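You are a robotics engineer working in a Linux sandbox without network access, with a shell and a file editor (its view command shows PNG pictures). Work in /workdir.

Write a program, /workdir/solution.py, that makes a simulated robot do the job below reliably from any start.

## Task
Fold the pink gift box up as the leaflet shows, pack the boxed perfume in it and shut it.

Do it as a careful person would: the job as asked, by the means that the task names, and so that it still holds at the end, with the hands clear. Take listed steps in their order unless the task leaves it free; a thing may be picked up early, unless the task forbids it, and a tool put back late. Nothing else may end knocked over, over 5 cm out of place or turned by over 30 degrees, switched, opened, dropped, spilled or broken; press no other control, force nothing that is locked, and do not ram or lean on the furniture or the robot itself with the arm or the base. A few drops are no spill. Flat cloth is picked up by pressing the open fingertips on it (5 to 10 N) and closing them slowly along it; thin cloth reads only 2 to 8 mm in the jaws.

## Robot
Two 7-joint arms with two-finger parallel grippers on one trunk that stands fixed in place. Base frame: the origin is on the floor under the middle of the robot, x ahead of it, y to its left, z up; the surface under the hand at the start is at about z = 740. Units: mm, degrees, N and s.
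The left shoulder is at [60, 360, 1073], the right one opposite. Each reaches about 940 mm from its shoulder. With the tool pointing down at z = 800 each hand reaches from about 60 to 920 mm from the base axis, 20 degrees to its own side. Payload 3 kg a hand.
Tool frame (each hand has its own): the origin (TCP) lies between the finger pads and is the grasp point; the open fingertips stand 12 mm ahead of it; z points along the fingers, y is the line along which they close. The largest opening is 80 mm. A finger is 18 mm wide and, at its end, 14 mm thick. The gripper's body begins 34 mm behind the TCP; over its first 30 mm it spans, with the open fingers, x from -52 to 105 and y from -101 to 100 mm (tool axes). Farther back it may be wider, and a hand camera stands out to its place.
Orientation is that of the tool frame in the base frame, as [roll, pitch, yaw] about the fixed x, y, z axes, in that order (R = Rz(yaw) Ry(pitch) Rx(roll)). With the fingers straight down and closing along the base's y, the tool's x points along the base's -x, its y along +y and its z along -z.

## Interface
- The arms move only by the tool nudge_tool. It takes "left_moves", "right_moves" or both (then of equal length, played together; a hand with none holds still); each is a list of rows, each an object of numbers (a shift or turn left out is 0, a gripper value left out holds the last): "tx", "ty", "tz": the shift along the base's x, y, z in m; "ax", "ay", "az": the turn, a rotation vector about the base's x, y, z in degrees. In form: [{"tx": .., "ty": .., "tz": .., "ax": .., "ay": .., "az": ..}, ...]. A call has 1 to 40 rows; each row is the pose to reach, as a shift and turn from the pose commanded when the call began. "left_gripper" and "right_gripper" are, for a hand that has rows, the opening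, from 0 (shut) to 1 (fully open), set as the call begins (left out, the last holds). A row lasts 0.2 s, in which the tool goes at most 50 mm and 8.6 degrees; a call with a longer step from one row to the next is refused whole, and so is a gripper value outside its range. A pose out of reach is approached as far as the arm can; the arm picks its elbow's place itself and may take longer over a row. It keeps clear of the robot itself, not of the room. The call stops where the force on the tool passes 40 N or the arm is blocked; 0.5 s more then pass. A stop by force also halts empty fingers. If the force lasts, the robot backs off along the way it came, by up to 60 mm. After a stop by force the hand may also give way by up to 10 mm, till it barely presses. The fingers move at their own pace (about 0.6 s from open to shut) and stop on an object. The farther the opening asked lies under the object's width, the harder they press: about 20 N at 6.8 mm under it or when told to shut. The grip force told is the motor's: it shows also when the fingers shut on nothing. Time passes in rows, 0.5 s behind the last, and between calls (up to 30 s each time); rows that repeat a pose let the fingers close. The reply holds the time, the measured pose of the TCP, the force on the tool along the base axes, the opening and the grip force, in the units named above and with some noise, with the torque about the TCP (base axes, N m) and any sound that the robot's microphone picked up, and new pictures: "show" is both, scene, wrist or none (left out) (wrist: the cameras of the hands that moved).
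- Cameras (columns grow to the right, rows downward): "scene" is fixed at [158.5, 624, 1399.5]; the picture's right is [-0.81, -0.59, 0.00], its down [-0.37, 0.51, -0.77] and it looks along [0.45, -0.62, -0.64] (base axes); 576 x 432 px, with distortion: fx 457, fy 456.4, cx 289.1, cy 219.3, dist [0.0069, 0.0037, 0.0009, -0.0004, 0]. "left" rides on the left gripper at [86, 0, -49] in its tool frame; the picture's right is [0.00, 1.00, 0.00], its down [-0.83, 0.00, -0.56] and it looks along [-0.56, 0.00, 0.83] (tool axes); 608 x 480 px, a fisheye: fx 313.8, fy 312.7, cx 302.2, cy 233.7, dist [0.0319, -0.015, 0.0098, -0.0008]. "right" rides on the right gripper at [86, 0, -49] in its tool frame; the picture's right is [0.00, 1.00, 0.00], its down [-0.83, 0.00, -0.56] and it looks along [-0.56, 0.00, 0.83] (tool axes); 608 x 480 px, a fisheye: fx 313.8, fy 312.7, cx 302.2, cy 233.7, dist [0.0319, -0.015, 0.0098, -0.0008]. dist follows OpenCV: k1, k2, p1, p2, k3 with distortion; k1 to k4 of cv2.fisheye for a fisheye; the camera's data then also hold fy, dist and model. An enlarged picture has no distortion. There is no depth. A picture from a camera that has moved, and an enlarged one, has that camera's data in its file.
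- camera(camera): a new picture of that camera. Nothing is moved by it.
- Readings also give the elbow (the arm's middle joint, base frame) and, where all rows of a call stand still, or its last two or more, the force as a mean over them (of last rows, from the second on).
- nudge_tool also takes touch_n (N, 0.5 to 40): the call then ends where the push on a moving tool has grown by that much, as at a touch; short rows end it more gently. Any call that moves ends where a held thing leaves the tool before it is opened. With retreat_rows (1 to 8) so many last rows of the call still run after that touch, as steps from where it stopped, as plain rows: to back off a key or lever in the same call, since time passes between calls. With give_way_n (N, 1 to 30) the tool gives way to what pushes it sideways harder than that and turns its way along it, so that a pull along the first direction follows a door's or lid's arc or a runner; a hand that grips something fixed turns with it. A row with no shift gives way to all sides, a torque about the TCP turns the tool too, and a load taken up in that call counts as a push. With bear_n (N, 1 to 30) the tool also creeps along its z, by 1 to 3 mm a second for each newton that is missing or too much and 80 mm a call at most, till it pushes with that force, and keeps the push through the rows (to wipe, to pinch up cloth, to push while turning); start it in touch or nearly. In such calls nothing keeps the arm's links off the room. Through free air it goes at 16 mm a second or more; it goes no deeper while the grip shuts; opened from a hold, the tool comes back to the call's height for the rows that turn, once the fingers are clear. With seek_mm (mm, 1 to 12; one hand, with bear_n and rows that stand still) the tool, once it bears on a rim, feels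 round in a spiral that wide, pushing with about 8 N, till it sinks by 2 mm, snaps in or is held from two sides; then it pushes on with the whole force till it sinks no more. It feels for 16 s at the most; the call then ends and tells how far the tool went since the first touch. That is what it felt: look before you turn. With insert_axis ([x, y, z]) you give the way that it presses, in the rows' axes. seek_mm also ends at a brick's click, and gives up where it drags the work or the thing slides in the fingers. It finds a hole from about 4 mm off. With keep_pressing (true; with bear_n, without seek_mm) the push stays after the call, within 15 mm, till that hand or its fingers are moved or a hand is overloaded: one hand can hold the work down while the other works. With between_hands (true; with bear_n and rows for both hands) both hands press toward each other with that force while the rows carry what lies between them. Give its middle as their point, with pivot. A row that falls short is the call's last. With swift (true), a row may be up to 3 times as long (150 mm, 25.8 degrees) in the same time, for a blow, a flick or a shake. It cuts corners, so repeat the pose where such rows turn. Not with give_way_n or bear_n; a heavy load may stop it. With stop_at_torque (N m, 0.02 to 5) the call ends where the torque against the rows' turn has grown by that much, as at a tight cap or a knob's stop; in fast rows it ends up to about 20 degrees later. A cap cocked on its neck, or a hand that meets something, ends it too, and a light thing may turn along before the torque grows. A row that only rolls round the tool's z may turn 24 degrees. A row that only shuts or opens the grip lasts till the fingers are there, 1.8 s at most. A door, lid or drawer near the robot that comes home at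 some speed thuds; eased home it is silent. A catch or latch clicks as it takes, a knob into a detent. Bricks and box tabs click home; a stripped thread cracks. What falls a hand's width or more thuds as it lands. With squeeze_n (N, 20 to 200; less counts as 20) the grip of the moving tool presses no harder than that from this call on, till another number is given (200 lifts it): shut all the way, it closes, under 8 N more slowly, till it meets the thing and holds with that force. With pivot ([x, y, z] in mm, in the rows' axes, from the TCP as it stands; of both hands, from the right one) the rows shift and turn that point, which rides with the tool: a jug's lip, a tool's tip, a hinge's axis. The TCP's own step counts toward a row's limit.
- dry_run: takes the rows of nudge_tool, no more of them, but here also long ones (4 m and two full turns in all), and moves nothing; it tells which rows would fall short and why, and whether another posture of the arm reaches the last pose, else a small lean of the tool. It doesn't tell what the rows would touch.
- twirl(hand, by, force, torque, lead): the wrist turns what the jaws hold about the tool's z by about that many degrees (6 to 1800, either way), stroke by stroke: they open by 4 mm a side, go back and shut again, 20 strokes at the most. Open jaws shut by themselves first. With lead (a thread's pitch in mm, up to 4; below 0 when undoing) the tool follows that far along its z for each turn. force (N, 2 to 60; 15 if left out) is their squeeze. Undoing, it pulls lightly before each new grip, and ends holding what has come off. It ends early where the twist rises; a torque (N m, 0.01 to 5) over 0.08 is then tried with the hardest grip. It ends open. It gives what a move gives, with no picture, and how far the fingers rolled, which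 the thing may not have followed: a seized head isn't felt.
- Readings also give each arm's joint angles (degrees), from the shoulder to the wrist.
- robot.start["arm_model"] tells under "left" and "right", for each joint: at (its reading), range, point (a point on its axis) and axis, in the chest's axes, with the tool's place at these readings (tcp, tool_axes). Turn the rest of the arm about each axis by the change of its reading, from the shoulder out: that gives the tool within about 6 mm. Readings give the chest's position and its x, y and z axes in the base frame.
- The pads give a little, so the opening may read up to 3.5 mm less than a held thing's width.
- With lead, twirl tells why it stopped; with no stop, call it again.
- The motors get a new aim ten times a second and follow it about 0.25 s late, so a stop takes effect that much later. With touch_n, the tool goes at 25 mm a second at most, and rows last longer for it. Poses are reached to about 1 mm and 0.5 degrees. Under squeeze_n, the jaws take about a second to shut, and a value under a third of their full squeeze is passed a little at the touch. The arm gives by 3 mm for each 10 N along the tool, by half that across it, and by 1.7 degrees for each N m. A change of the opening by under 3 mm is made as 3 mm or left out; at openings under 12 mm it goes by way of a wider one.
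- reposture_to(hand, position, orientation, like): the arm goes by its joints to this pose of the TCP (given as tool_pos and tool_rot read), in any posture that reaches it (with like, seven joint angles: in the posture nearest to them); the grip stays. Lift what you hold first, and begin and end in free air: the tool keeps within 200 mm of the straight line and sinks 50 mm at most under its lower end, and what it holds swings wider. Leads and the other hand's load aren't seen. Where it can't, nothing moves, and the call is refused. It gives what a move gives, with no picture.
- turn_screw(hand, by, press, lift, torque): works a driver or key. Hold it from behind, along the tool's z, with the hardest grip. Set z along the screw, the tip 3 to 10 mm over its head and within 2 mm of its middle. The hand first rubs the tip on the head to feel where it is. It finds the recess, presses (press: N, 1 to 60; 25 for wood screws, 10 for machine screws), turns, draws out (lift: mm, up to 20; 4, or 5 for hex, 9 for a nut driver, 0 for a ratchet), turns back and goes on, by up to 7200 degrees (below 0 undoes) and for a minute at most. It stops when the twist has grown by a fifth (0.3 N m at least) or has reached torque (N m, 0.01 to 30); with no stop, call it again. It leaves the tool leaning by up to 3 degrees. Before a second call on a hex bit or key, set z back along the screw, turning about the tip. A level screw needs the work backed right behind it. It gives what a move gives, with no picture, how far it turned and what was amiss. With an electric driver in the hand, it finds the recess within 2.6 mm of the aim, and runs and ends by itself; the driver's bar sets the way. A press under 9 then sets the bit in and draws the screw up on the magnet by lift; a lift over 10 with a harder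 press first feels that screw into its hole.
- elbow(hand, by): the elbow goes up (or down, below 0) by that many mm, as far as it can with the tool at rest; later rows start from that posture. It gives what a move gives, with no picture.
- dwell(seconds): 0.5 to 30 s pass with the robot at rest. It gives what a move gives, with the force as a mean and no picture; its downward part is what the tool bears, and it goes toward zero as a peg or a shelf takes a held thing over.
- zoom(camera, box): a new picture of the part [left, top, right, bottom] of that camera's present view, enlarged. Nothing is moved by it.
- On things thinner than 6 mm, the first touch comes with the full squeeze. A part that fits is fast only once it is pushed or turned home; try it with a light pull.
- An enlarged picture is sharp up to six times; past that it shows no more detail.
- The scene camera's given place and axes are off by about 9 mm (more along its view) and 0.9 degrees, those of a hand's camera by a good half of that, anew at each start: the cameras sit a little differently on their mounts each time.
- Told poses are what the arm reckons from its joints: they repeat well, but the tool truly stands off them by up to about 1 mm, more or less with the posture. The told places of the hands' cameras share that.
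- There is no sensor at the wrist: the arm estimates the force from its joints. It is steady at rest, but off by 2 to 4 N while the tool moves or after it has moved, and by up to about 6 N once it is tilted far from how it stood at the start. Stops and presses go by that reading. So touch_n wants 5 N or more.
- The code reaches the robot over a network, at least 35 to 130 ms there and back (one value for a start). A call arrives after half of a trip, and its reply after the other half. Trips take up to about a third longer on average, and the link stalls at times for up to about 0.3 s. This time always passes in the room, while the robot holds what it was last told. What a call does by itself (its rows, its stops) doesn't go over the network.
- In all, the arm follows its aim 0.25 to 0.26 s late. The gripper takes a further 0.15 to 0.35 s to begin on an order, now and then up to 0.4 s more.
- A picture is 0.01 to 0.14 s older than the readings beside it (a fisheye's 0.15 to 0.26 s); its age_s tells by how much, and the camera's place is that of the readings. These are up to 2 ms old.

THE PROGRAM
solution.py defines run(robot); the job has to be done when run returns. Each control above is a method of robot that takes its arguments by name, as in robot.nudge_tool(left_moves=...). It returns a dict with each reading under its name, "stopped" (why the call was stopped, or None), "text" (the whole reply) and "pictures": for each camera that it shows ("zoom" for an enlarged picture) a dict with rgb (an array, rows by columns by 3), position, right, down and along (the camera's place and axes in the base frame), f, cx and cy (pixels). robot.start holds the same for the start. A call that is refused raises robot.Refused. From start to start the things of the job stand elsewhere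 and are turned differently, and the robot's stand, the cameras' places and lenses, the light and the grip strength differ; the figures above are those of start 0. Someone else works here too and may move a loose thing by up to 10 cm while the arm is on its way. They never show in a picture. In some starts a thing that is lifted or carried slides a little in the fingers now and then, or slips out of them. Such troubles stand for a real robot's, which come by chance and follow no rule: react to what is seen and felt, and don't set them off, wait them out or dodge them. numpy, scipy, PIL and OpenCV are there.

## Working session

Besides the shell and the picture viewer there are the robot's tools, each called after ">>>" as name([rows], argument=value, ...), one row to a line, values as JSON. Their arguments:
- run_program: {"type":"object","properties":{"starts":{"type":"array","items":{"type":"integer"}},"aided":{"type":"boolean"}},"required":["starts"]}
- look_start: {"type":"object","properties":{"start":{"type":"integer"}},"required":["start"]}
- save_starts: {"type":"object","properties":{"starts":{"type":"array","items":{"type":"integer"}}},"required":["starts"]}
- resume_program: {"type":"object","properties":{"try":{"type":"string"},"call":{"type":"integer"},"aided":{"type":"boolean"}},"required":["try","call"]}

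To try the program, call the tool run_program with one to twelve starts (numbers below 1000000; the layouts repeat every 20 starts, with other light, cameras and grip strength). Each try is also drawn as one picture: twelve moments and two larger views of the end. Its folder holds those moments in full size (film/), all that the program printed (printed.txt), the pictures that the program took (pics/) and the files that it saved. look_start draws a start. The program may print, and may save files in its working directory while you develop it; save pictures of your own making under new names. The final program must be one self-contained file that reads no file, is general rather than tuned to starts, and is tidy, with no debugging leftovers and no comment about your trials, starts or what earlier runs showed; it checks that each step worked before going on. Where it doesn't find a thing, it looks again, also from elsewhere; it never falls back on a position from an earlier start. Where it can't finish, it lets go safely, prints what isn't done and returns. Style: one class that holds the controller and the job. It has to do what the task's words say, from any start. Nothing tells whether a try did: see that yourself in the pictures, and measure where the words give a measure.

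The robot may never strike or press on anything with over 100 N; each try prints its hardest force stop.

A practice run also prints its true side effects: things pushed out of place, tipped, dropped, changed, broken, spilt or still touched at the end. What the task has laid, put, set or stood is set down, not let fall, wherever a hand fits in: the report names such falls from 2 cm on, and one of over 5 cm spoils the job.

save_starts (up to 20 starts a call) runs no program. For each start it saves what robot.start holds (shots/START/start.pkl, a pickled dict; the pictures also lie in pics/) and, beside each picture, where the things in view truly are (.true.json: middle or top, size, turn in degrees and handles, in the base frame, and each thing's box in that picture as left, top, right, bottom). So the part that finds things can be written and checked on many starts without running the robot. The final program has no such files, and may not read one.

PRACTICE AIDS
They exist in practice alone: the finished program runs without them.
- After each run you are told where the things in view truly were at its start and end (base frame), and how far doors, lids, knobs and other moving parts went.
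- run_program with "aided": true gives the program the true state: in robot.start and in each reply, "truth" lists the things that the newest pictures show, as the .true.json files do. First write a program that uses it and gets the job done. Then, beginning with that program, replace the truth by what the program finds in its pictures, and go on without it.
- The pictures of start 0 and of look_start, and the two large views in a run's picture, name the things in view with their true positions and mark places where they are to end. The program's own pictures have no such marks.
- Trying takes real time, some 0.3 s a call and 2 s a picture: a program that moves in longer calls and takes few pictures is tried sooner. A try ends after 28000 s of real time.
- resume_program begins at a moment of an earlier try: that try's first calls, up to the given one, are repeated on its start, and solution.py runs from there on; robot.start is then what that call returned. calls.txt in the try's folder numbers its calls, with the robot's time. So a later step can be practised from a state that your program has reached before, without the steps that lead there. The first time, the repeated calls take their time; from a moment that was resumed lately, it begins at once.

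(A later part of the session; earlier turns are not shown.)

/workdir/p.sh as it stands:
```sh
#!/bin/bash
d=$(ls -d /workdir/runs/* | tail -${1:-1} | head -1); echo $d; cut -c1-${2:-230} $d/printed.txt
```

```bash
cd /workdir; cat sim/model.py; cat sim/go.py; cat /tmp/t.py /tmp/t2.py
```

```text
"""My own rough model of the blank, hands and arms (from measurements), for offline planning."""
import numpy as np, pickle, cv2
from scipy.spatial import ConvexHull
from scipy.spatial.transform import Rotation as Rot
A=np.array
T=3.0
def rect(x0,x1,y0,y1): return [(x0,y0),(x1,y0),(x1,y1),(x0,y1)]
def mir(p,sx=1,sy=1): return [(x*sx,y*sy) for x,y in p]
EAR=[(85,57),(131,57),(135,61),(135,94),(110,107.5),(85,109.5)]
WING=[(77,114.5),(87,116),(97,122),(107,133),(116,146),(124,160),(124,194),(77,210)]
TUCK=[(-72,216.6),(72,216.6),(72,247),(70,256),(63,264),(52,268),(-52,268),(-63,264),(-70,256),(-72,247)]
# name: parent, pivot, axis, polygons, crease length
PAN={'base':(None,(0,0),None,[rect(-78.5,78.5,-54,54)]+[mir(r,s) for s in(1,-1) for r in (rect(83.6,88,-54,54),rect(78.5,83.6,-17,17),rect(78.5,83.6,39.5,54),rect(78.5,83.6,-54,-39.5))],0),
 'front wall':('base',(0,-54),(-1,0,0),[rect(-85,-11,-112,-54),rect(11,85,-112,-54),rect(-11,11,-101,-54)],170),
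 'back wall':('base',(0,54),(1,0,0),[rect(-85,85,54,111.9)],170),
 'lid':('back wall',(0,111.9),(1,0,0),[rect(-77,77,111.9,216.6)],154),
 'tuck flap':('lid',(0,216.6),(1,0,0),[TUCK],144)}
for n,s in (('left',-1),('right',1)):
    ax=(0,-s,0)
    PAN[n+' front ear']=('front wall',(85*s,-83),ax,[mir(EAR,s,-1)],52)
    PAN[n+' back ear']=('back wall',(85*s,83),ax,[mir(EAR,s)],52)
    PAN[n+' outer wall']=('base',(88.3*s,0),ax,[mir(rect(88.3,146.3,-55,55),s)],108)
    PAN[n+' wall top']=(n+' outer wall',(146.3*s,0),ax,[mir(rect(146.3,153.05,-51,51),s)],102)
    PAN[n+' inner wall']=(n+' wall top',(153.05*s,0),ax,[mir([(153.05,-51),(209,-48),(209,48),(153.05,51)],s),mir(rect(209,211.7,18.5,38),s),mir(rect(209,211.7,-38,-18.5),s)],102)
    PAN[n+' lid wing']=('lid',(77*s,163),ax,[mir(WING,s)],95)
def prism(p,z0=-T/2,z1=T/2): return A([(x,y,z) for x,y in p for z in (z0,z1)],float)
def box(x0,x1,y0,y1,z0,z1): return prism(rect(x0,x1,y0,y1),z0,z1)
def cyl(r,z0,z1,n=12): return prism([(r*np.cos(a),r*np.sin(a)) for a in np.arange(n)*2*np.pi/n],z0,z1)
def caps(a,b,r):
    d=A([(np.cos(u)*np.cos(v),np.sin(u)*np.cos(v),np.sin(v)) for u in np.arange(8)*np.pi/4 for v in (-1.1,-0.4,0.4,1.1)])*r*1.05
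    return np.vstack([d+a,d+b])
def roty(d): return Rot.from_euler('y',d,degrees=True).as_matrix()
HAND={'body':np.vstack([box(-16,16,-94,94,-34,-35),box(-20,20,-101,100,-44,-45),box(-25,25,-101,100,-90,-107)]),
      'housing':box(-52,-29,-14,14,-44,-83),
      'camera':box(-13,13,-14,14,-22,3)@roty(-34).T+A([86,0,-49]),
      'stalk':np.vstack([box(24,26,-6,6,-90,-101),box(80,82,-6,6,-70,-81)]),
      'flange':cyl(32,-90,-113),'link7':cyl(45,-113,-170),'pilot':box(-34,34,30,96,-113,-152),'cable':box(-12,12,-101,-40,-100,-126)}
FINGER={'pad':box(-8.7,8.7,0,9,-6.5,12),
        'tip':np.vstack([box(-8.75,8.75,9,13.5,-6.5,9),box(-6,6,9,13.3,11.9,12)]),
        'shank':np.vstack([box(-8.75,8.75,6,14,-6.4,-6.5),box(-10.5,10.5,17,26,-24,-24.1)]),
        'root':box(-10.5,10.5,11,26,-24,-34)}
def panel_frames(ang):
    """rigid map (R,t) of each panel's flat coordinates into the box frame (z from the table)."""
    out={'base':(np.eye(3),A([0,0,T/2]))}
    def get(n):
        if n not in out:
            par,pv,ax,_,_=PAN[n];Rp,tp=get(par);r=Rot.from_rotvec(A(ax)*np.radians(ang.get(n,0))).as_matrix();p=A([*pv,0.])
            out[n]=(Rp@r,tp+Rp@(p-r@p))
        return out[n]
    for n in PAN: get(n)
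    return out
class Arm:
    def __init__(s,m,chest=(0,0,1073)):
        s.at=A(m['at']);s.rng=A(m['range']);s.pt=A(m['point'])+chest;s.ax=A(m['axis']);s.ax/=np.linalg.norm(s.ax,axis=1)[:,None]
        s.tcp=A(m['tcp'])+chest;u,_,v=np.linalg.svd(A(m['tool_axes']).T);s.R=u@v
    def fk(s,q):
        R=np.eye(3);t=np.zeros(3);P=[];X=[];rs=Rot.from_rotvec(s.ax*np.radians(q-s.at)[:,None]).as_matrix()
        for i in range(7):
            P.append(R@s.pt[i]+t);X.append(R@s.ax[i]);t=t+R@(s.pt[i]-rs[i]@s.pt[i]);R=R@rs[i]
        return R@s.tcp+t,R@s.R,A(P),A(X)
    def ik(s,q,p,R,it=30):
        q=A(q,float).copy();lo,hi=s.rng.T
        for k in range(it):
            p0,R0,P,X=s.fk(q);e=np.r_[(p-p0)/300,Rot.from_matrix(R@R0.T).as_rotvec()]
            J=np.vstack([np.cross(X,p0-P).T/300,X.T]);Ji=J.T@np.linalg.inv(J@J.T+1e-4*np.eye(6))
            g=np.radians(np.clip(lo+18-q,0,None)-np.clip(q-hi+18,0,None))*0.3
            dq=Ji@e+(np.eye(7)-Ji@J)@g*(k<it-4)
            q=np.clip(q+np.degrees(dq)*min(1,0.3/(np.abs(dq).max()+1e-9)),lo,hi)
            if np.linalg.norm(e)<3e-4 and np.abs(dq).max()<2e-3: break
        p0,R0,_,_=s.fk(q)
        return q,np.linalg.norm(p-p0),np.degrees(np.linalg.norm(Rot.from_matrix(R@R0.T).as_rotvec()))
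    def capsules(s,q):
        p,R,P,X=s.fk(q);z=R[:,2];w=P[5];el=P[3];f=(w-el)/np.linalg.norm(w-el)
        return [(P[0],P[2],65),(el-X[3]*30,el+X[3]*30,62),(el,el+f*170,60),(el+f*170,w,42),(w-X[5]*45,w+X[5]*45,50),(w,p-z*207,52),(p-z*160,p-z*255,46)]
def render(solids,eye,at,size=(640,480),f=900):
    w,h=size;eye=A(eye,float);a=A(at)-eye;a=a/np.linalg.norm(a);r=np.cross(a,[0,0,1.]) if abs(a[2])<0.9999 else A([1.,0,0]);r/=np.linalg.norm(r);d=np.cross(a,r)
    C=np.stack([r,d,a]);img=np.full((h,w,3),235,np.uint8);zb=np.zeros((h,w),np.float32);idb=np.zeros((h,w),np.int32);light=A([0.3,-0.5,0.8])
    for k,(V,col) in enumerate(solids):
        H=ConvexHull(V);Q=(V-eye)@C.T
        if Q[:,2].min()<20: continue
        uv=Q[:,:2]/Q[:,2:]*f+[w/2,h/2]
        for tri,eq in zip(H.simplices,H.equations):
            if eq[:3]@eye+eq[3]<=0: continue
            p=uv[tri];x0,y0=np.maximum(np.floor(p.min(0)).astype(int),0);x1,y1=np.minimum(np.ceil(p.max(0)).astype(int)+1,[w,h])
            if x1<=x0 or y1<=y0: continue
            m=np.zeros((y1-y0,x1-x0),np.uint8);cv2.fillConvexPoly(m,np.round((p-[x0,y0])*8).astype(np.int32),1,shift=3)
            n=C@eq[:3];dd=-(eq[:3]@eye+eq[3])
            iz=(n[0]*(np.arange(x0,x1)[None]-w/2)/f+n[1]*(np.arange(y0,y1)[:,None]-h/2)/f+n[2])/dd
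            iz=np.clip(iz,1/Q[tri,2].max(),1/Q[tri,2].min())
            mm=(m>0)&(iz>zb[y0:y1,x0:x1]);zb[y0:y1,x0:x1][mm]=iz[mm]
            img[y0:y1,x0:x1][mm]=np.clip(A(col)*(0.72+0.3*eq[:3]@light),0,255);idb[y0:y1,x0:x1][mm]=hash(tuple(col))%100000+1
    e=np.zeros((h,w),bool);e[1:]|=idb[1:]!=idb[:-1];e[:,1:]|=idb[:,1:]!=idb[:,:-1];img[e]=img[e]//2
    return img
def blank_solids(ang,R=np.eye(3),o=np.zeros(3)):
    out=[]
    for i,(n,(Rp,tp)) in enumerate(panel_frames(ang).items()):
        for p in PAN[n][3]: out.append(((prism(p)@Rp.T+tp)@R.T+o,(170+i,150,250-i)))
    return out
def hand_solids(p,R,g,col):
    out=[(V@R.T+p,(60,60,60+i) if n in('housing','camera','stalk') else tuple(c-i for c in col)) for i,(n,V) in enumerate(HAND.items())]
    for s in (1,-1):
        for n,V in FINGER.items(): out.append((((V+[0,g/2,0])*[1,s,1])@R.T+p,(40,40,40) if n=='pad' else (200,200,190)))
    return out
def segdist(a,b,c,d):
    t=np.linspace(0,1,12)[:,None];P=a+(b-a)*t;e=d-c;u=np.clip((P-c)@e/(e@e+1e-9),0,1)[:,None]
    return np.linalg.norm(P-c-u*e,axis=1).min()
import sys,time;sys.path.insert(0,'/workdir/sim')
from mock import *
def code(*files):
    g={};exec(compile(''.join(open('/workdir/'+f).read() for f in files),'sol','exec'),g);return g
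import sys;sys.path.insert(0,'/workdir/sim')
from go import *
ang={'front wall':90,'back wall':90,**{f'{s} {w} ear':90 for s in('left','right') for w in('front','back')},**{f'{s} {w}':90 for s in('left','right') for w in('outer wall','wall top','inner wall')}}
m=Mock(0,pose=(525,156,-87),ang=ang,mu_finger=0.6,lo=-130);m.lock('right');m.lock('left')
for n in ('front wall','back wall'): m.m.joint(n).range[:]=np.radians([89,90.5])
g=code('exp/lib.py','exp/s0.py','exp/s1.py','exp/s2.py','exp/s3.py','exp/s4.py','exp/e21.py');c=g['Ctl'](m);g['truebox'](c);hand=g['hand']
c.SHORT={}
c.go(left=c.at([-150,60,300],hand(-90)),right=c.at([220,-30,300],hand(-90)))
g['swing'](c,'left',c.at([-200,0,260],hand(-150)));g['swing'](c,'right',c.at([220,0,200],hand(-30)))
g['wall_hold'](c,1);g['press'](c,'right');m.start=m.reply(None);m.frames=[];g['run'](m)
pickle.dump((m.frames,m.arm),open('/tmp/fr.pkl','wb'))
import sys;sys.path.insert(0,'/workdir/sim')
from go import *
m=Mock(0,mu_finger=0.6,lo=-130)
dw=m.dwell
def d2(seconds):
    r=dw(seconds);print(m.contacts());return r
m.dwell=d2
g=code('exp/lib.py','exp/s0.py','exp/s1.py','exp/s2.py','exp/s3.py','exp/s4.py','exp/s5.py','exp/e24.py');g['run'](m)
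pickle.dump((m.frames,m.arm),open('/tmp/fr.pkl','wb'))
```

```bash
cd /workdir; cat sim/mock.py; cat tools/mont.py tools/poses.json
```

```text
import mujoco, numpy as np, pickle, json, sys, cv2, os
sys.path.insert(0,'/workdir/sim');sys.path.insert(0,'/workdir/tools')
from model import *
from mont import mont
class Refused(Exception): pass
PAR=dict(k=0.33/170,my=0.19/170,yld=12,set=0.65,tau=1.6,fric=0.02/170,mu_card=0.5,mu_table=0.38,mu_pad=1.0,mu_finger=0.7,dens=0.45,lo=-80,hi=175)
def vs(V): return ' '.join(f'{v:.6f}' for v in (A(V)/1000).ravel())
def build(P,perf):
    assets=[];cnt=[0]
    def geom(V,attr):
        V=A(V,float);lo,hi=V.min(0),V.max(0)
        if len(V)==8 and all(np.all((np.abs(v-lo)<1e-6)|(np.abs(v-hi)<1e-6)) for v in V): return f'<geom type="box" pos="{vs((lo+hi)/2)}" size="{vs((hi-lo)/2)}" {attr}/>'
        cnt[0]+=1;assets.append(f'<mesh name="m{cnt[0]}" vertex="{vs(V)}"/>');return f'<geom type="mesh" mesh="m{cnt[0]}" {attr}/>'
    def body(n):
        par,pv,ax,polys,ln=PAN[n];p=A([*pv,0.]);pp=A([*PAN[par][1],0.]) if par else p
        s=f'<body name="{n}" pos="{vs(p-pp)}">'
        s+=f'<joint name="{n}" axis="{ax[0]} {ax[1]} 0" stiffness="{P["k"]*ln}" damping="{P["k"]*ln*0.02}" armature="1e-5" frictionloss="{P["fric"]*ln}" range="{P["lo"]} {P["hi"]}"/>' if par else '<freejoint name="base"/>'
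        for q in polys: s+=geom(prism(q)-p,f'density="{P["dens"]/0.003}" friction="{P["mu_card"]}" contype="1" conaffinity="1"')
        return s+''.join(body(c) for c in PAN if PAN[c][0]==n)+'</body>'
    hands='';act=''
    for h,bit in (('left',2),('right',4)):
        at=f'contype="{bit}" conaffinity="{1+(6-bit)}" priority="2" mass="0"'
        hands+=f'<body name="{h}_t" mocap="true"><site name="{h}_t"/></body><body name="{h}" gravcomp="1"><joint type="free" name="{h}" damping="0"/><inertial pos="0 0 0" mass="2" diaginertia="0.02 0.02 0.02"/><site name="{h}"/>'
        for n,V in HAND.items(): hands+=geom(V,at+f' name="{h} {n}" friction="0.5"')
        for sg in (1,-1):
            hands+=f'<body name="{h}{sg}" gravcomp="1"><inertial pos="0 0 0" mass="0.3" diaginertia="1e-4 1e-4 1e-4"/><joint type="slide" name="{h}{sg}" axis="0 {sg} 0" damping="60"/>'
            for n,V in FINGER.items(): hands+=geom((V*[1,sg,1]),at+f' name="{h} {n}{sg}" friction="{P["mu_pad"] if n=="pad" else P["mu_finger"]}"')
            hands+='</body>'
        hands+='</body>'
        for i in range(6):
            g=[0]*6;g[i]=1;kp,kv=(3500,150) if i<3 else (34,1.5)
            act+=f'<position site="{h}" refsite="{h}_t" gear="{" ".join(map(str,g))}" kp="{kp}" kv="{kv}"/>'
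        act+=f'<position name="g{h}" joint="{h}1" kp="12000" forcerange="-40 40"/>'
    b=body('base')
    eq=''.join(f'<joint joint1="{h}1" joint2="{h}-1" solref="0.004 1" solimp="0.99 0.999 0.001"/>' for h in ('left','right'))
    return f'''<mujoco><option timestep="0.001" integrator="implicitfast" cone="elliptic" impratio="10" noslip_iterations="4"/><default><geom solref="0.003 1" solimp="0.98 0.999 0.0005"/></default><asset>{"".join(assets)}</asset><worldbody>
<geom name="table" type="plane" size="2 2 1" pos="0 0 0.74" friction="{P["mu_table"]}" priority="1" contype="1" conaffinity="1"/>{b}
<body name="perfume" pos="{vs(perf[:3])}" euler="0 0 {perf[3]}"><freejoint/><geom type="box" size="0.0525 0.0225 0.016" mass="0.1" friction="0.5"/></body>{hands}</worldbody><equality>{eq}</equality><actuator>{act}</actuator></mujoco>'''
def wxyz(R): q=Rot.from_matrix(R).as_quat();return np.r_[q[3],q[:3]]
class Mock:
    Refused=Refused
    def __init__(s,start=0,pose=None,ang=None,**par):
        s.P=P={**PAR,**par};st=pickle.load(open(f'/workdir/shots/{start}/start.pkl','rb'));s.st=st
        pose=pose or json.load(open('/workdir/tools/poses.json'))[str(start)]
        pf=[t for c in ('scene','left','right') for t in json.load(open(f'/workdir/shots/{start}/pics/000_{c}.true.json'))['things'] if t['name']=='boxed perfume'][0]
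        s.m=m=mujoco.MjModel.from_xml_string(build(P,[*pf['centre'],pf['yaw']]));s.d=d=mujoco.MjData(m)
        d.joint('base').qpos[:]=[pose[0]/1000,pose[1]/1000,0.7415,*wxyz(Rot.from_euler('z',pose[2],degrees=True).as_matrix())]
        s.names=[n for n in PAN if n!='base'];s.qi=A([m.joint(n).qposadr[0] for n in s.names]);s.peak=np.zeros(len(s.names));s.ji=A([m.joint(n).id for n in s.names]);s.ln=A([PAN[n][4] for n in s.names])
        for n,a in (ang or {}).items(): d.joint(n).qpos[0]=m.qpos_spring[m.joint(n).qposadr[0]]=np.radians(a);s.peak[s.names.index(n)]=abs(a)/P['set']+12
        s.cmd={};s.g={};s.gcur={};s.keep={};s.arm={};s.q={};s.sq={};s.lag={}
        for h in ('left','right'):
            s.cmd[h]=(A(st[h+'_tool_pos']),Rot.from_euler('xyz',st[h+'_tool_rot'],degrees=True).as_matrix());s.g[h]=s.gcur[h]=80.
            d.joint(h).qpos[:]=[*s.cmd[h][0]/1000,*wxyz(s.cmd[h][1])];d.joint(h+'1').qpos[0]=d.joint(h+'-1').qpos[0]=0.04
            s.arm[h]=Arm(st['arm_model'][h]);s.q[h]=A(st[h+'_joint angles']);s.aim(h,*s.cmd[h])
        s.frames=[];s.warn={};s.ncall=0;s.film=False;s.armcheck=True;s.verbose=True
        s.run(0.1);s.start={**st,**s.reply(None)}
    def lock(s,side):
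        for n in (' outer wall',' wall top',' inner wall'):
            j=s.m.joint(side+n);j.range[:]=np.radians([89.7,90.3]);s.m.jnt_solref[j.id]=[0.003,1]
    def aim(s,h,p,R):
        i=s.m.body(h+'_t').mocapid[0];s.d.mocap_pos[i]=p/1000;s.d.mocap_quat[i]=wxyz(R)
    def pose(s,h): b=s.d.body(h);return b.xpos*1000,b.xmat.reshape(3,3).copy()
    def contacts(s,lim=3):
        m,d=s.m,s.d;c6=np.zeros(6);o={}
        for i,g in enumerate(d.contact.geom):
            mujoco.mj_contactForce(m,d,i,c6);k=' / '.join(m.geom(j).name or m.body(m.geom_bodyid[j]).name for j in g);o[k]=o.get(k,0)+c6[0]
        return {k:round(v) for k,v in o.items() if v>lim}
    def force(s,h):
        i=s.m.body(h+'_t').mocapid[0];v=s.d.joint(h).qvel[:3]
        f=s.cforce(h);g=3500*(s.d.body(h).xpos-s.d.mocap_pos[i])+150*v
        return f if np.linalg.norm(f)<=np.linalg.norm(g) else g
    def cforce(s,h):
        f=np.zeros(3);c6=np.zeros(6);root=s.m.body(h).id;d=s.d
        if not d.ncon: return f
        r=s.m.body_rootid[s.m.geom_bodyid[d.contact.geom]]==root
        for i in np.nonzero(r.any(1))[0]:
            mujoco.mj_contactForce(s.m,d,i,c6);f+=(d.contact.frame[i].reshape(3,3).T@c6[:3])*(1 if r[i,1] else -1)
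        return f
    def run(s,t):
        m,d,P=s.m,s.d,s.P
        for _ in range(max(1,int(round(t/0.01)))):
            for h in s.g:
                s.gcur[h]+=np.clip(s.g[h]-s.gcur[h],-1.4,1.4);d.actuator('g'+h).ctrl[0]=s.gcur[h]/2000
            mujoco.mj_step(m,d,10)
            q=np.degrees(d.qpos[s.qi]);s.peak=np.maximum(s.peak,np.abs(q));y=P['yld'];el=y+(1-P['set'])*np.maximum(s.peak-y,0)
            m.jnt_stiffness[s.ji]=P['my']*s.ln/np.radians(el);r=np.degrees(m.qpos_spring[s.qi])
            up=P['set']*(q-y-np.clip(q-y,0,60)/6);dn=np.where(r>0,np.minimum(q+1.3*y,r),np.minimum(r,P['set']*(q+y)))
            tg=np.where((up>r)&(q-r>y),up,np.where(r-q>y,np.minimum(dn,r),r))
            m.qpos_spring[s.qi]=np.radians(r+(tg-r)*0.01/P['tau'])
    def watch(s):
        m,d=s.m,s.d
        for g in d.contact.geom:
            n=[m.geom(i).name or m.body(m.geom_bodyid[i]).name for i in g]
            hb=[x.split(' ')[0] in('left','right') and x.split(' ')[1] in HAND for x in n]
            both=all(m.geom_contype[i]>1 for i in g)
            if any(hb) or both: s.warn.setdefault('touch '+' / '.join(n),'')
    def arms(s):
        if not s.armcheck: return
        for h in s.q:
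            q,e,ea=s.arm[h].ik(s.q[h],*s.pose(h));s.q[h]=q;mg=np.minimum(q-s.arm[h].rng[:,0],s.arm[h].rng[:,1]-q)
            if e>2 or ea>1: s.warn[h+' unreachable']=f'{e:.0f} {ea:.0f} {q.round()}'
            elif mg.min()<8: s.warn[h+' near limit']=f'{q.round()}'
        C={h:s.arm[h].capsules(s.q[h]) for h in s.q}
        for h in s.q:
            p,R=s.pose(h);C[h]=C[h]+[(p+R@[0,-76,-66],p+R@[0,76,-66],30),(p+R@[0,60,-132],p+R@[0,0,-135],38),(p+R@[90,0,-57],p+R@[30,0,-92],17),(p+R@[-40,0,-56],p+R@[-40,0,-72],16)]
        dm,i,j=min((segdist(a,b,c,e)-r-t,i,j) for i,(a,b,r) in enumerate(C['left']) for j,(c,e,t) in enumerate(C['right']))
        if dm<25 and dm<s.warn.get('arms close',(99,))[0]: s.warn['arms close']=(round(dm),i,j)
        for h in s.q:
            lo=min(min(a[2],b[2])-r for a,b,r in C[h][:7])-740
            if lo<25: s.warn[h+' arm low']=round(lo)
    def nudge_tool(s,left_moves=None,right_moves=None,left_gripper=None,right_gripper=None,show=None,touch_n=None,bear_n=None,insert_axis=None,keep_pressing=False,squeeze_n=None,swift=False,**kw):
        assert not kw,kw
        rows={h:r for h,r in (('left',left_moves),('right',right_moves)) if r};n=len(next(iter(rows.values())));assert 1<=n<=40 and all(len(r)==n for r in rows.values())
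        path={}
        for h,g in (('left',left_gripper),('right',right_gripper)):
            if h in rows:
                if g is not None: s.g[h]=g*80
                s.keep.pop(h,None);p0,R0=s.cmd[h]
                path[h]=[(p0,R0)]+[(p0+1000*A([r.get(k,0) for k in('tx','ty','tz')]),Rot.from_rotvec([r.get(k,0) for k in('ax','ay','az')],degrees=True).as_matrix()@R0) for r in rows[h]]
                for a,b in zip(path[h],path[h][1:]):
                    if np.linalg.norm(a[0]-b[0])>50.01 or np.linalg.norm(Rot.from_matrix(b[1]@a[1].T).as_rotvec(degrees=True))>8.61: raise Refused('row too long')
                if squeeze_n: s.m.actuator('g'+h).forcerange[:]=[-2*min(squeeze_n,70),2*min(squeeze_n,70)]
            elif h not in s.keep and np.linalg.norm(s.force(h))>3: s.cmd[h]=s.pose(h);s.aim(h,*s.cmd[h])
        f0={h:s.force(h) for h in rows};stop=None;off={h:np.zeros(3) for h in rows}
        def creep(h,ax,fn,dt): return ax*np.clip((fn+s.force(h)@ax)*2.0,-16,16)*dt
        def tick(dt):
            for h,(ax,fn) in s.keep.items(): s.cmd[h]=(s.cmd[h][0]+creep(h,ax,fn,dt),s.cmd[h][1]);s.aim(h,*s.cmd[h])
            s.run(dt)
        for i in range(n+(2 if bear_n else 0)):
            i0,i1=min(i,n),min(i+1,n)
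            k=10 if not touch_n else max(10,int(max(np.linalg.norm(path[h][i1][0]-path[h][i0][0]) for h in rows)/25/0.02))
            for j in range(1,k+1):
                for h in rows:
                    a,b=path[h][i0],path[h][i1]
                    if bear_n: off[h]+=creep(h,A(insert_axis,float)/np.linalg.norm(insert_axis) if insert_axis is not None else a[1][:,2],bear_n,0.02)
                    s.cmd[h]=(a[0]+(b[0]-a[0])*j/k+off[h],Rot.from_rotvec(Rot.from_matrix(b[1]@a[1].T).as_rotvec()*j/k).as_matrix()@a[1]);s.aim(h,*s.cmd[h])
                tick(0.02)
                if j%2==0:
                    for h in s.cmd:
                        f=s.force(h)
                        if np.linalg.norm(f)>40: stop=f'stopped in row {i+1} ({h} hand): the force on the tool passed its limit at 40 N';s.keep={}
                        elif touch_n and h in rows and np.linalg.norm(f-f0[h])>touch_n: stop=f'stopped in row {i+1} ({h} hand): the force on the tool changed by as much as was asked'
                if stop: break
            s.watch();s.arms()
            if s.film: s.snap(f'{s.ncall+1}.{i+1}')
            if stop: break
        if stop:
            for h in rows: s.cmd[h]=s.pose(h);s.aim(h,*s.cmd[h])
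        elif keep_pressing:
            for h in rows: s.keep[h]=(A(insert_axis,float)/np.linalg.norm(insert_axis) if insert_axis is not None else s.cmd[h][1][:,2],bear_n)
        for _ in range(15): tick(0.02)
        s.d.time+=0.3
        return s.reply(stop)
    def angles(s): return dict(zip(s.names,np.degrees(s.d.qpos[s.qi])))
    def state(s):
        p,R=s.pose('base');return dict(ang=s.angles(),R=R,o=p-R@[0,0,T/2],hands={h:(*s.pose(h),s.d.joint(h+'1').qpos[0]*2000) for h in s.g},q=dict(s.q),perf=s.pose('perfume'))
    def snap(s,tag): s.frames.append((tag,s.state()))
    def reply(s,stop):
        r={'stopped':stop,'clock':s.d.time,'text':'','pictures':{}};s.ncall+=1
        for h in s.g:
            p,R=s.pose(h);r[h+'_tool_pos']=list(p);r[h+'_tool_rot']=list(Rot.from_matrix(R).as_euler('xyz',degrees=True));r[h+'_wrist_force']=r[h+'_mean force']=list(s.force(h))
            r[h+'_opening']=round(s.d.joint(h+'1').qpos[0]*2000,1);r[h+'_joint angles']=list(s.q[h]);r[h+'_grasp_force']=abs(s.d.actuator('g'+h).force[0])/2
        p,R=s.pose('base');yaw=np.degrees(np.arctan2(R[1,0],R[0,0]))
        tr=[dict(name='pink gift box',centre=list(p),yaw=yaw,tilt=round(np.degrees(np.arccos(min(1,R[2,2])))))]
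        for n,a in s.angles().items(): tr.append(dict(name='pink gift box '+n,now=a,pivot=list(s.d.body(n).xpos*1000)))
        p,R=s.pose('perfume');tr.append(dict(name='boxed perfume',centre=list(p),yaw=np.degrees(np.arctan2(R[1,0],R[0,0]))));r['truth']=tr
        if s.warn and s.verbose and set(s.warn)!=getattr(s,'lastwarn',None): print('    !!',s.warn)
        s.lastwarn=set(s.warn)
        s.warn={}
        if not s.film: s.snap(str(s.ncall-1))
        return r
    def reposture_to(s,hand,position,orientation,like):
        h=hand;R=Rot.from_euler('xyz',orientation,degrees=True).as_matrix();q1=s.arm[h].ik(A(like),A(position),R)[0];q0=s.q[h];s.keep.pop(h,None)
        for t in np.linspace(0,1,100):
            s.q[h]=q0+(q1-q0)*t;s.cmd[h]=s.arm[h].fk(s.q[h])[:2];s.aim(h,*s.cmd[h]);s.run(0.03);s.watch()
        s.run(0.3);s.arms();return s.reply(None)
    def dwell(s,seconds): s.run(min(seconds,6));return s.reply(None)
    def camera(s,camera): return s.reply(None)
    def zoom(s,camera,box): return s.reply(None)
    def save(s,f): pickle.dump(({k:getattr(s,k) for k in('cmd','g','gcur','keep','q','peak')},s.d.qpos.copy(),s.m.qpos_spring.copy(),s.d.time),open(f,'wb'))
    def load(s,f):
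        a,q,sp,t=pickle.load(open(f,'rb'));s.__dict__.update(a);s.d.qpos[:]=q;s.m.qpos_spring[:]=sp;s.d.time=t
        for h in s.g: s.aim(h,*s.cmd[h])
        s.run(0.1);s.frames=[];s.ncall=0;s.start={**s.st,**s.reply(None)}
def draw(st,arm,az=-60,el=25,dist=800,size=(480,400),f=900,at=(0,0,50),arms=True):
    yaw=np.arctan2(st['R'][1,0],st['R'][0,0]);Rb=Rot.from_euler('z',yaw).as_matrix();o=A([*st['o'][:2],740])
    S=blank_solids(st['ang'],st['R'],st['o'])
    for h,col in (('left',(250,200,160)),('right',(170,240,190))):
        S+=hand_solids(*st['hands'][h],col)
        if arms: S+=[(caps(*c),tuple(x-20-i for x in col)) for i,c in enumerate(arm[h].capsules(st['q'][h])) if i>1]
    if 'perf' in st: S.append((box(-52.5,52.5,-22.5,22.5,-16,16)@st['perf'][1].T+st['perf'][0],(60,90,20)))
    S=[((V-o)@Rb,c) for V,c in S]+[(box(-330,330,-200,330,-5,-0.1),(150,200,220))]
    a,e=np.radians([az,el]);return render(S,A(at)+dist*A([np.cos(a)*np.cos(e),np.sin(a)*np.cos(e),np.sin(e)]),at,size,f)
def sheet(frames,arm,out,views=({},),cols=4,**kw):
    ims=[]
    for tag,st in frames:
        for v in views:
            im=draw(st,arm,**{**kw,**v});cv2.putText(im,str(tag),(5,20),0,0.6,(0,0,200),2);ims.append(im)
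    cv2.imwrite(out,mont(ims,cols))
import pickle,sys,numpy as np,cv2
def mont(ims,cols,scale=1.0):
    ims=[cv2.resize(i,None,fx=scale,fy=scale,interpolation=cv2.INTER_AREA) if scale!=1 else i for i in ims]
    h=max(i.shape[0] for i in ims);w=max(i.shape[1] for i in ims)
    rows=(len(ims)+cols-1)//cols
    o=np.zeros((rows*h,cols*w,3),np.uint8)
    for k,i in enumerate(ims):
        r,c=divmod(k,cols);o[r*h:r*h+i.shape[0],c*w:c*w+i.shape[1]]=i
    return o
if __name__=='__main__':
    for cam in ['scene','left','right']:
        ims=[]
        for s in range(20):
            d=pickle.load(open(f'shots/{s}/start.pkl','rb'))
            im=d['pictures'][cam]['rgb'][:,:,::-1].copy()
            cv2.putText(im,str(s),(10,40),0,1.3,(0,255,255),3)
            ims.append(im)
        cv2.imwrite(f'view/all_{cam}.png',mont(ims,5,0.66))
{"0": [532.216125098473, 153.25438946286025, -79.643568273105], "1": [475.73928966002165, 266.82471193967785, -88.4407776155882], "2": [395.79213721832224, 89.36853814476433, -117.76967301121917], "3": [446.95233561325847, 86.89911603407896, -54.82353585251141], "4": [484.8152201827021, 163.88547794718912, -66.90567544296968], "5": [533.6941578590378, 6.99960600360988, -115.68030190493356], "6": [367.48370551015546, 228.7397233183697, -74.1784238252294], "7": [430.94153563535417, 167.6211641581265, -133.52247009864257], "8": [445.79124158072875, 101.28766129017474, -71.92591520893693], "9": [587.3333248984657, 192.05874888853654, -87.66446960472756], "10": [516.8169054934476, 151.75540058560406, -43.64745784314989], "11": [493.2345890887989, 186.16245023240137, -82.52481274839576], "12": [471.7830883442984, 171.97861931946701, -40.88615991278266], "13": [387.1028335704037, 72.26064175349536, -86.33281642729732], "14": [426.07574835331553, 90.80713574833348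, -113.07431977945383], "15": [437.8408365747712, 256.2807749507545, -54.624558169597364], "16": [496.06098959198107, 250.97555431996773, -137.78504055658442], "17": [596.9923179972452, 159.0235709168242, -85.41735087369156], "18": [427.7680648693108, 192.80913581998135, -121.78345173117246], "19": [394.21003919411083, 106.35885278678899, -118.27390674267498]}
```

```bash
cd /workdir; ./p.sh 1 200; ./p.sh 2 200; ls runs/036_start0 runs/036_start0/film
```

```text
/workdir/runs/036_start0
[3] drag t=6 L p=-177,0,15 e=0.8,0.1,3.1 F=1,-1,8 o=0 R p=178,1,15 e=0.1,1.2,2.9 F=2,2,7 o=0 |  | 516,155,742 -87 0
[7] hold t=13 R p=9,-83,15 e=0.0,0.0,0.0 F=9,-9,28 o=80 |  | 516,155,742 -87 0
[8] pre t=15 L p=-95,234,14 e=-2.3,1.7,1.5 F=-5,4,-0 o=29 |  | 518,153,742 -88 0
[9] lift t=16 L p=-90,216,110 e=-2.1,0.8,-0.0 F=-3,2,-1 o=29 | F=13 B=8 LID=6 TUCK=-1 lo=1 ro=2 | 517,151,754 -89 13
[10] lift t=18 L p=-88,149,214 e=-1.9,1.1,-0.8 F=-5,2,0 o=29 | F=40 B=8 LID=4 TUCK=-7 lo=2 ro=2 | 507,150,777 -90 41
[11] lift t=20 L p=-91,16,289 e=-2.3,0.8,-1.5 F=-5,2,-2 o=28 | F=68 B=10 LID=4 TUCK=-5 rfe=1 lo=1 ro=2 | 486,149,793 -91 69
[12] dwell t=24 L p=-91,16,289 e=-2.2,0.6,-1.4 F=-5,2,-2 o=28 R p=10,-80,16 e=0.4,2.8,0.9 F=7,-3,26 o=80 | F=68 B=9 LID=4 TUCK=-4 rfe=1 lo=1 ro=2 | 486,149,793 -91 69
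[13] off t=26 L p=-123,171,189 e=0.8,0.1,0.3 F=1,-0,0 o=30 | F=19 B=-1 TUCK=1 rfe=1 lo=3 ro=3 | 518,150,759 -91 19
  OFF right [ -0.4  -0.7 -13.8] 0 
[14] free t=28 R p=10,-84,71 e=0.7,-0.4,-13.8 F=0,-0,-2 o=80 | F=28 rfe=1 lo=1 ro=1 | 514,151,742 -89 0
[513.8 150.6 -88.7]
[17] hold t=34 R p=9,-33,15 e=0.0,0.0,0.0 F=6,-9,27 o=80 | F=28 TUCK=1 rfe=1 lo=1 ro=1 | 514,152,741 -89 0
[18] pre t=36 L p=-98,234,13 e=0.0,0.0,0.0 F=1,1,0 o=30 STOP stopped in row 6 (right hand): the force on the tool passed its limit at 40 N (the readings are from after the | F=28 TUCK=1 rfe=1 ro=1 | 5
[19] lift t=38 L p=-88,221,73 e=-0.8,-0.5,-0.3 F=0,2,-1 o=30 | F=28 TUCK=1 rfe=1 ro=1 | 515,150,742 -90 0
[20] lift t=39 L p=-88,179,139 e=-1.2,-0.7,0.3 F=0,1,-0 o=30 | F=28 rfe=1 ro=1 | 515,150,742 -90 0
[21] lift t=41 L p=-90,72,189 e=-0.5,-0.9,-0.7 F=1,1,-0 o=30 | F=28 rfe=1 ro=1 | 516,150,742 -90 0
[22] dwell t=45 L p=-90,72,190 e=-0.8,-0.5,0.2 F=1,0,0 o=30 R p=10,-33,15 e=0.1,0.2,0.2 F=-1,-2,1 o=80 | F=28 rfe=1 ro=1 | 516,150,742 -90 0
[23] off t=46 L p=-123,186,131 e=0.3,-0.3,-0.5 F=1,1,1 o=30 | F=28 rfe=1 ro=1 | 516,151,742 -90 0
[24] free t=49 R p=10,-32,85 e=0.2,0.7,-0.2 F=-0,-2,-1 o=80 | F=28 rfe=1 ro=1 | 516,151,742 -90 0
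[516.  150.6 -90.5]
/workdir/runs/035_start0
[3] drag t=6 L p=-178,0,15 e=0.5,0.4,3.2 F=1,-1,8 o=0 R p=178,1,15 e=-0.4,1.2,3.2 F=2,2,7 o=0 |  | 515,155,742 -88 0
[7] hold t=12 R p=9,-84,15 e=0.0,0.0,0.0 F=6,-8,26 o=80 |  | 515,155,742 -88 0
[8] pre t=14 L p=-97,233,13 e=-2.3,0.7,0.7 F=-4,3,-1 o=29 |  | 516,154,742 -89 0
[9] lift t=16 L p=-96,214,109 e=-1.2,-0.7,-1.1 F=-1,0,-1 o=29 | F=14 B=8 LID=5 lo=1 ro=2 | 515,154,755 -89 14
[10] lift t=20 L p=-97,15,290 e=-2.4,-0.1,-0.0 F=-6,3,0 o=28 | F=68 B=8 LID=5 TUCK=-4 lo=1 ro=2 | 483,153,792 -89 68
[11] dwell t=22 L p=-97,15,290 e=-2.3,-0.2,-0.0 F=-7,2,1 o=28 R p=10,-82,15 e=0.3,1.8,0.3 F=6,-6,27 o=80 | F=68 B=8 LID=5 TUCK=-4 lo=1 ro=2 | 483,153,792 -89 68
[12] dwell t=25 L p=-97,15,290 e=-2.3,-0.1,-0.0 F=-7,3,1 o=28 R p=10,-82,15 e=0.3,1.8,0.3 F=6,-6,27 o=80 | F=68 B=8 LID=5 TUCK=-4 lo=1 ro=2 | 483,152,792 -89 68
[13] off t=28 L p=-123,171,189 e=0.5,0.0,-0.1 F=1,-0,-1 o=30 | F=20 TUCK=1 lo=3 ro=3 | 515,153,760 -89 20
  OFF right [ -0.6  -1.4 -13.3] 0 
[14] free t=30 R p=11,-84,72 e=1.4,-0.7,-13.3 F=0,-2,-2 o=80 | F=29 lo=1 ro=1 | 511,154,742 -88 0
[511.3 153.7 -88. ]
[17] hold t=35 R p=10,-33,15 e=0.0,0.0,0.0 F=9,-8,25 o=80 | F=29 TUCK=1 lo=1 ro=1 | 512,154,741 -88 0
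[18] pre t=37 L p=-97,233,14 e=-2.4,1.1,1.1 F=-4,4,1 o=29 | F=29 TUCK=1 ro=1 | 513,153,741 -89 0
[19] lift t=39 L p=-95,221,74 e=-0.4,-0.1,0.4 F=-2,2,-2 o=29 | F=29 B=14 LID=10 ro=1 | 514,153,742 -89 0
[20] lift t=44 L p=-93,72,188 e=1.4,-0.1,-1.3 F=1,-0,0 o=30 | F=29 LID=-1 ro=1 | 514,153,741 -89 0
[21] dwell t=46 L p=-93,73,189 e=1.4,-0.0,-1.0 F=1,-0,0 o=30 R p=10,-32,15 e=-0.2,1.7,0.1 F=6,-5,26 o=80 | F=29 LID=-1 ro=1 | 514,153,741 -89 0
[22] dwell t=49 L p=-93,73,189 e=1.4,-0.0,-1.0 F=1,-0,0 o=30 R p=9,-32,15 e=-0.3,1.7,0.1 F=6,-5,26 o=80 | F=29 LID=-1 ro=1 | 514,153,741 -89 0
[23] off t=51 L p=-122,186,131 e=1.2,-0.3,-0.4 F=1,2,2 o=30 | F=29 LID=-1 ro=1 | 514,153,741 -89 0
  OFF right [ -0.2  -0.8 -12.7] 0 
[24] free t=53 R p=11,-34,72 e=0.8,-0.2,-12.7 F=0,-0,-0 o=80 | F=29 LID=-1 ro=1 | 513,153,741 -89 0
[512.9 153.  -89.1]
runs/036_start0:
calls.txt
film
film.png
pics
printed.txt
solution.py

runs/036_start0/film:
00_0s.png
01_6s.png
02_6s.png
03_13s.png
04_18s.png
05_24s.png
06_24s.png
07_31s.png
08_38s.png
09_45s.png
10_45s.png
11_49s.png
```

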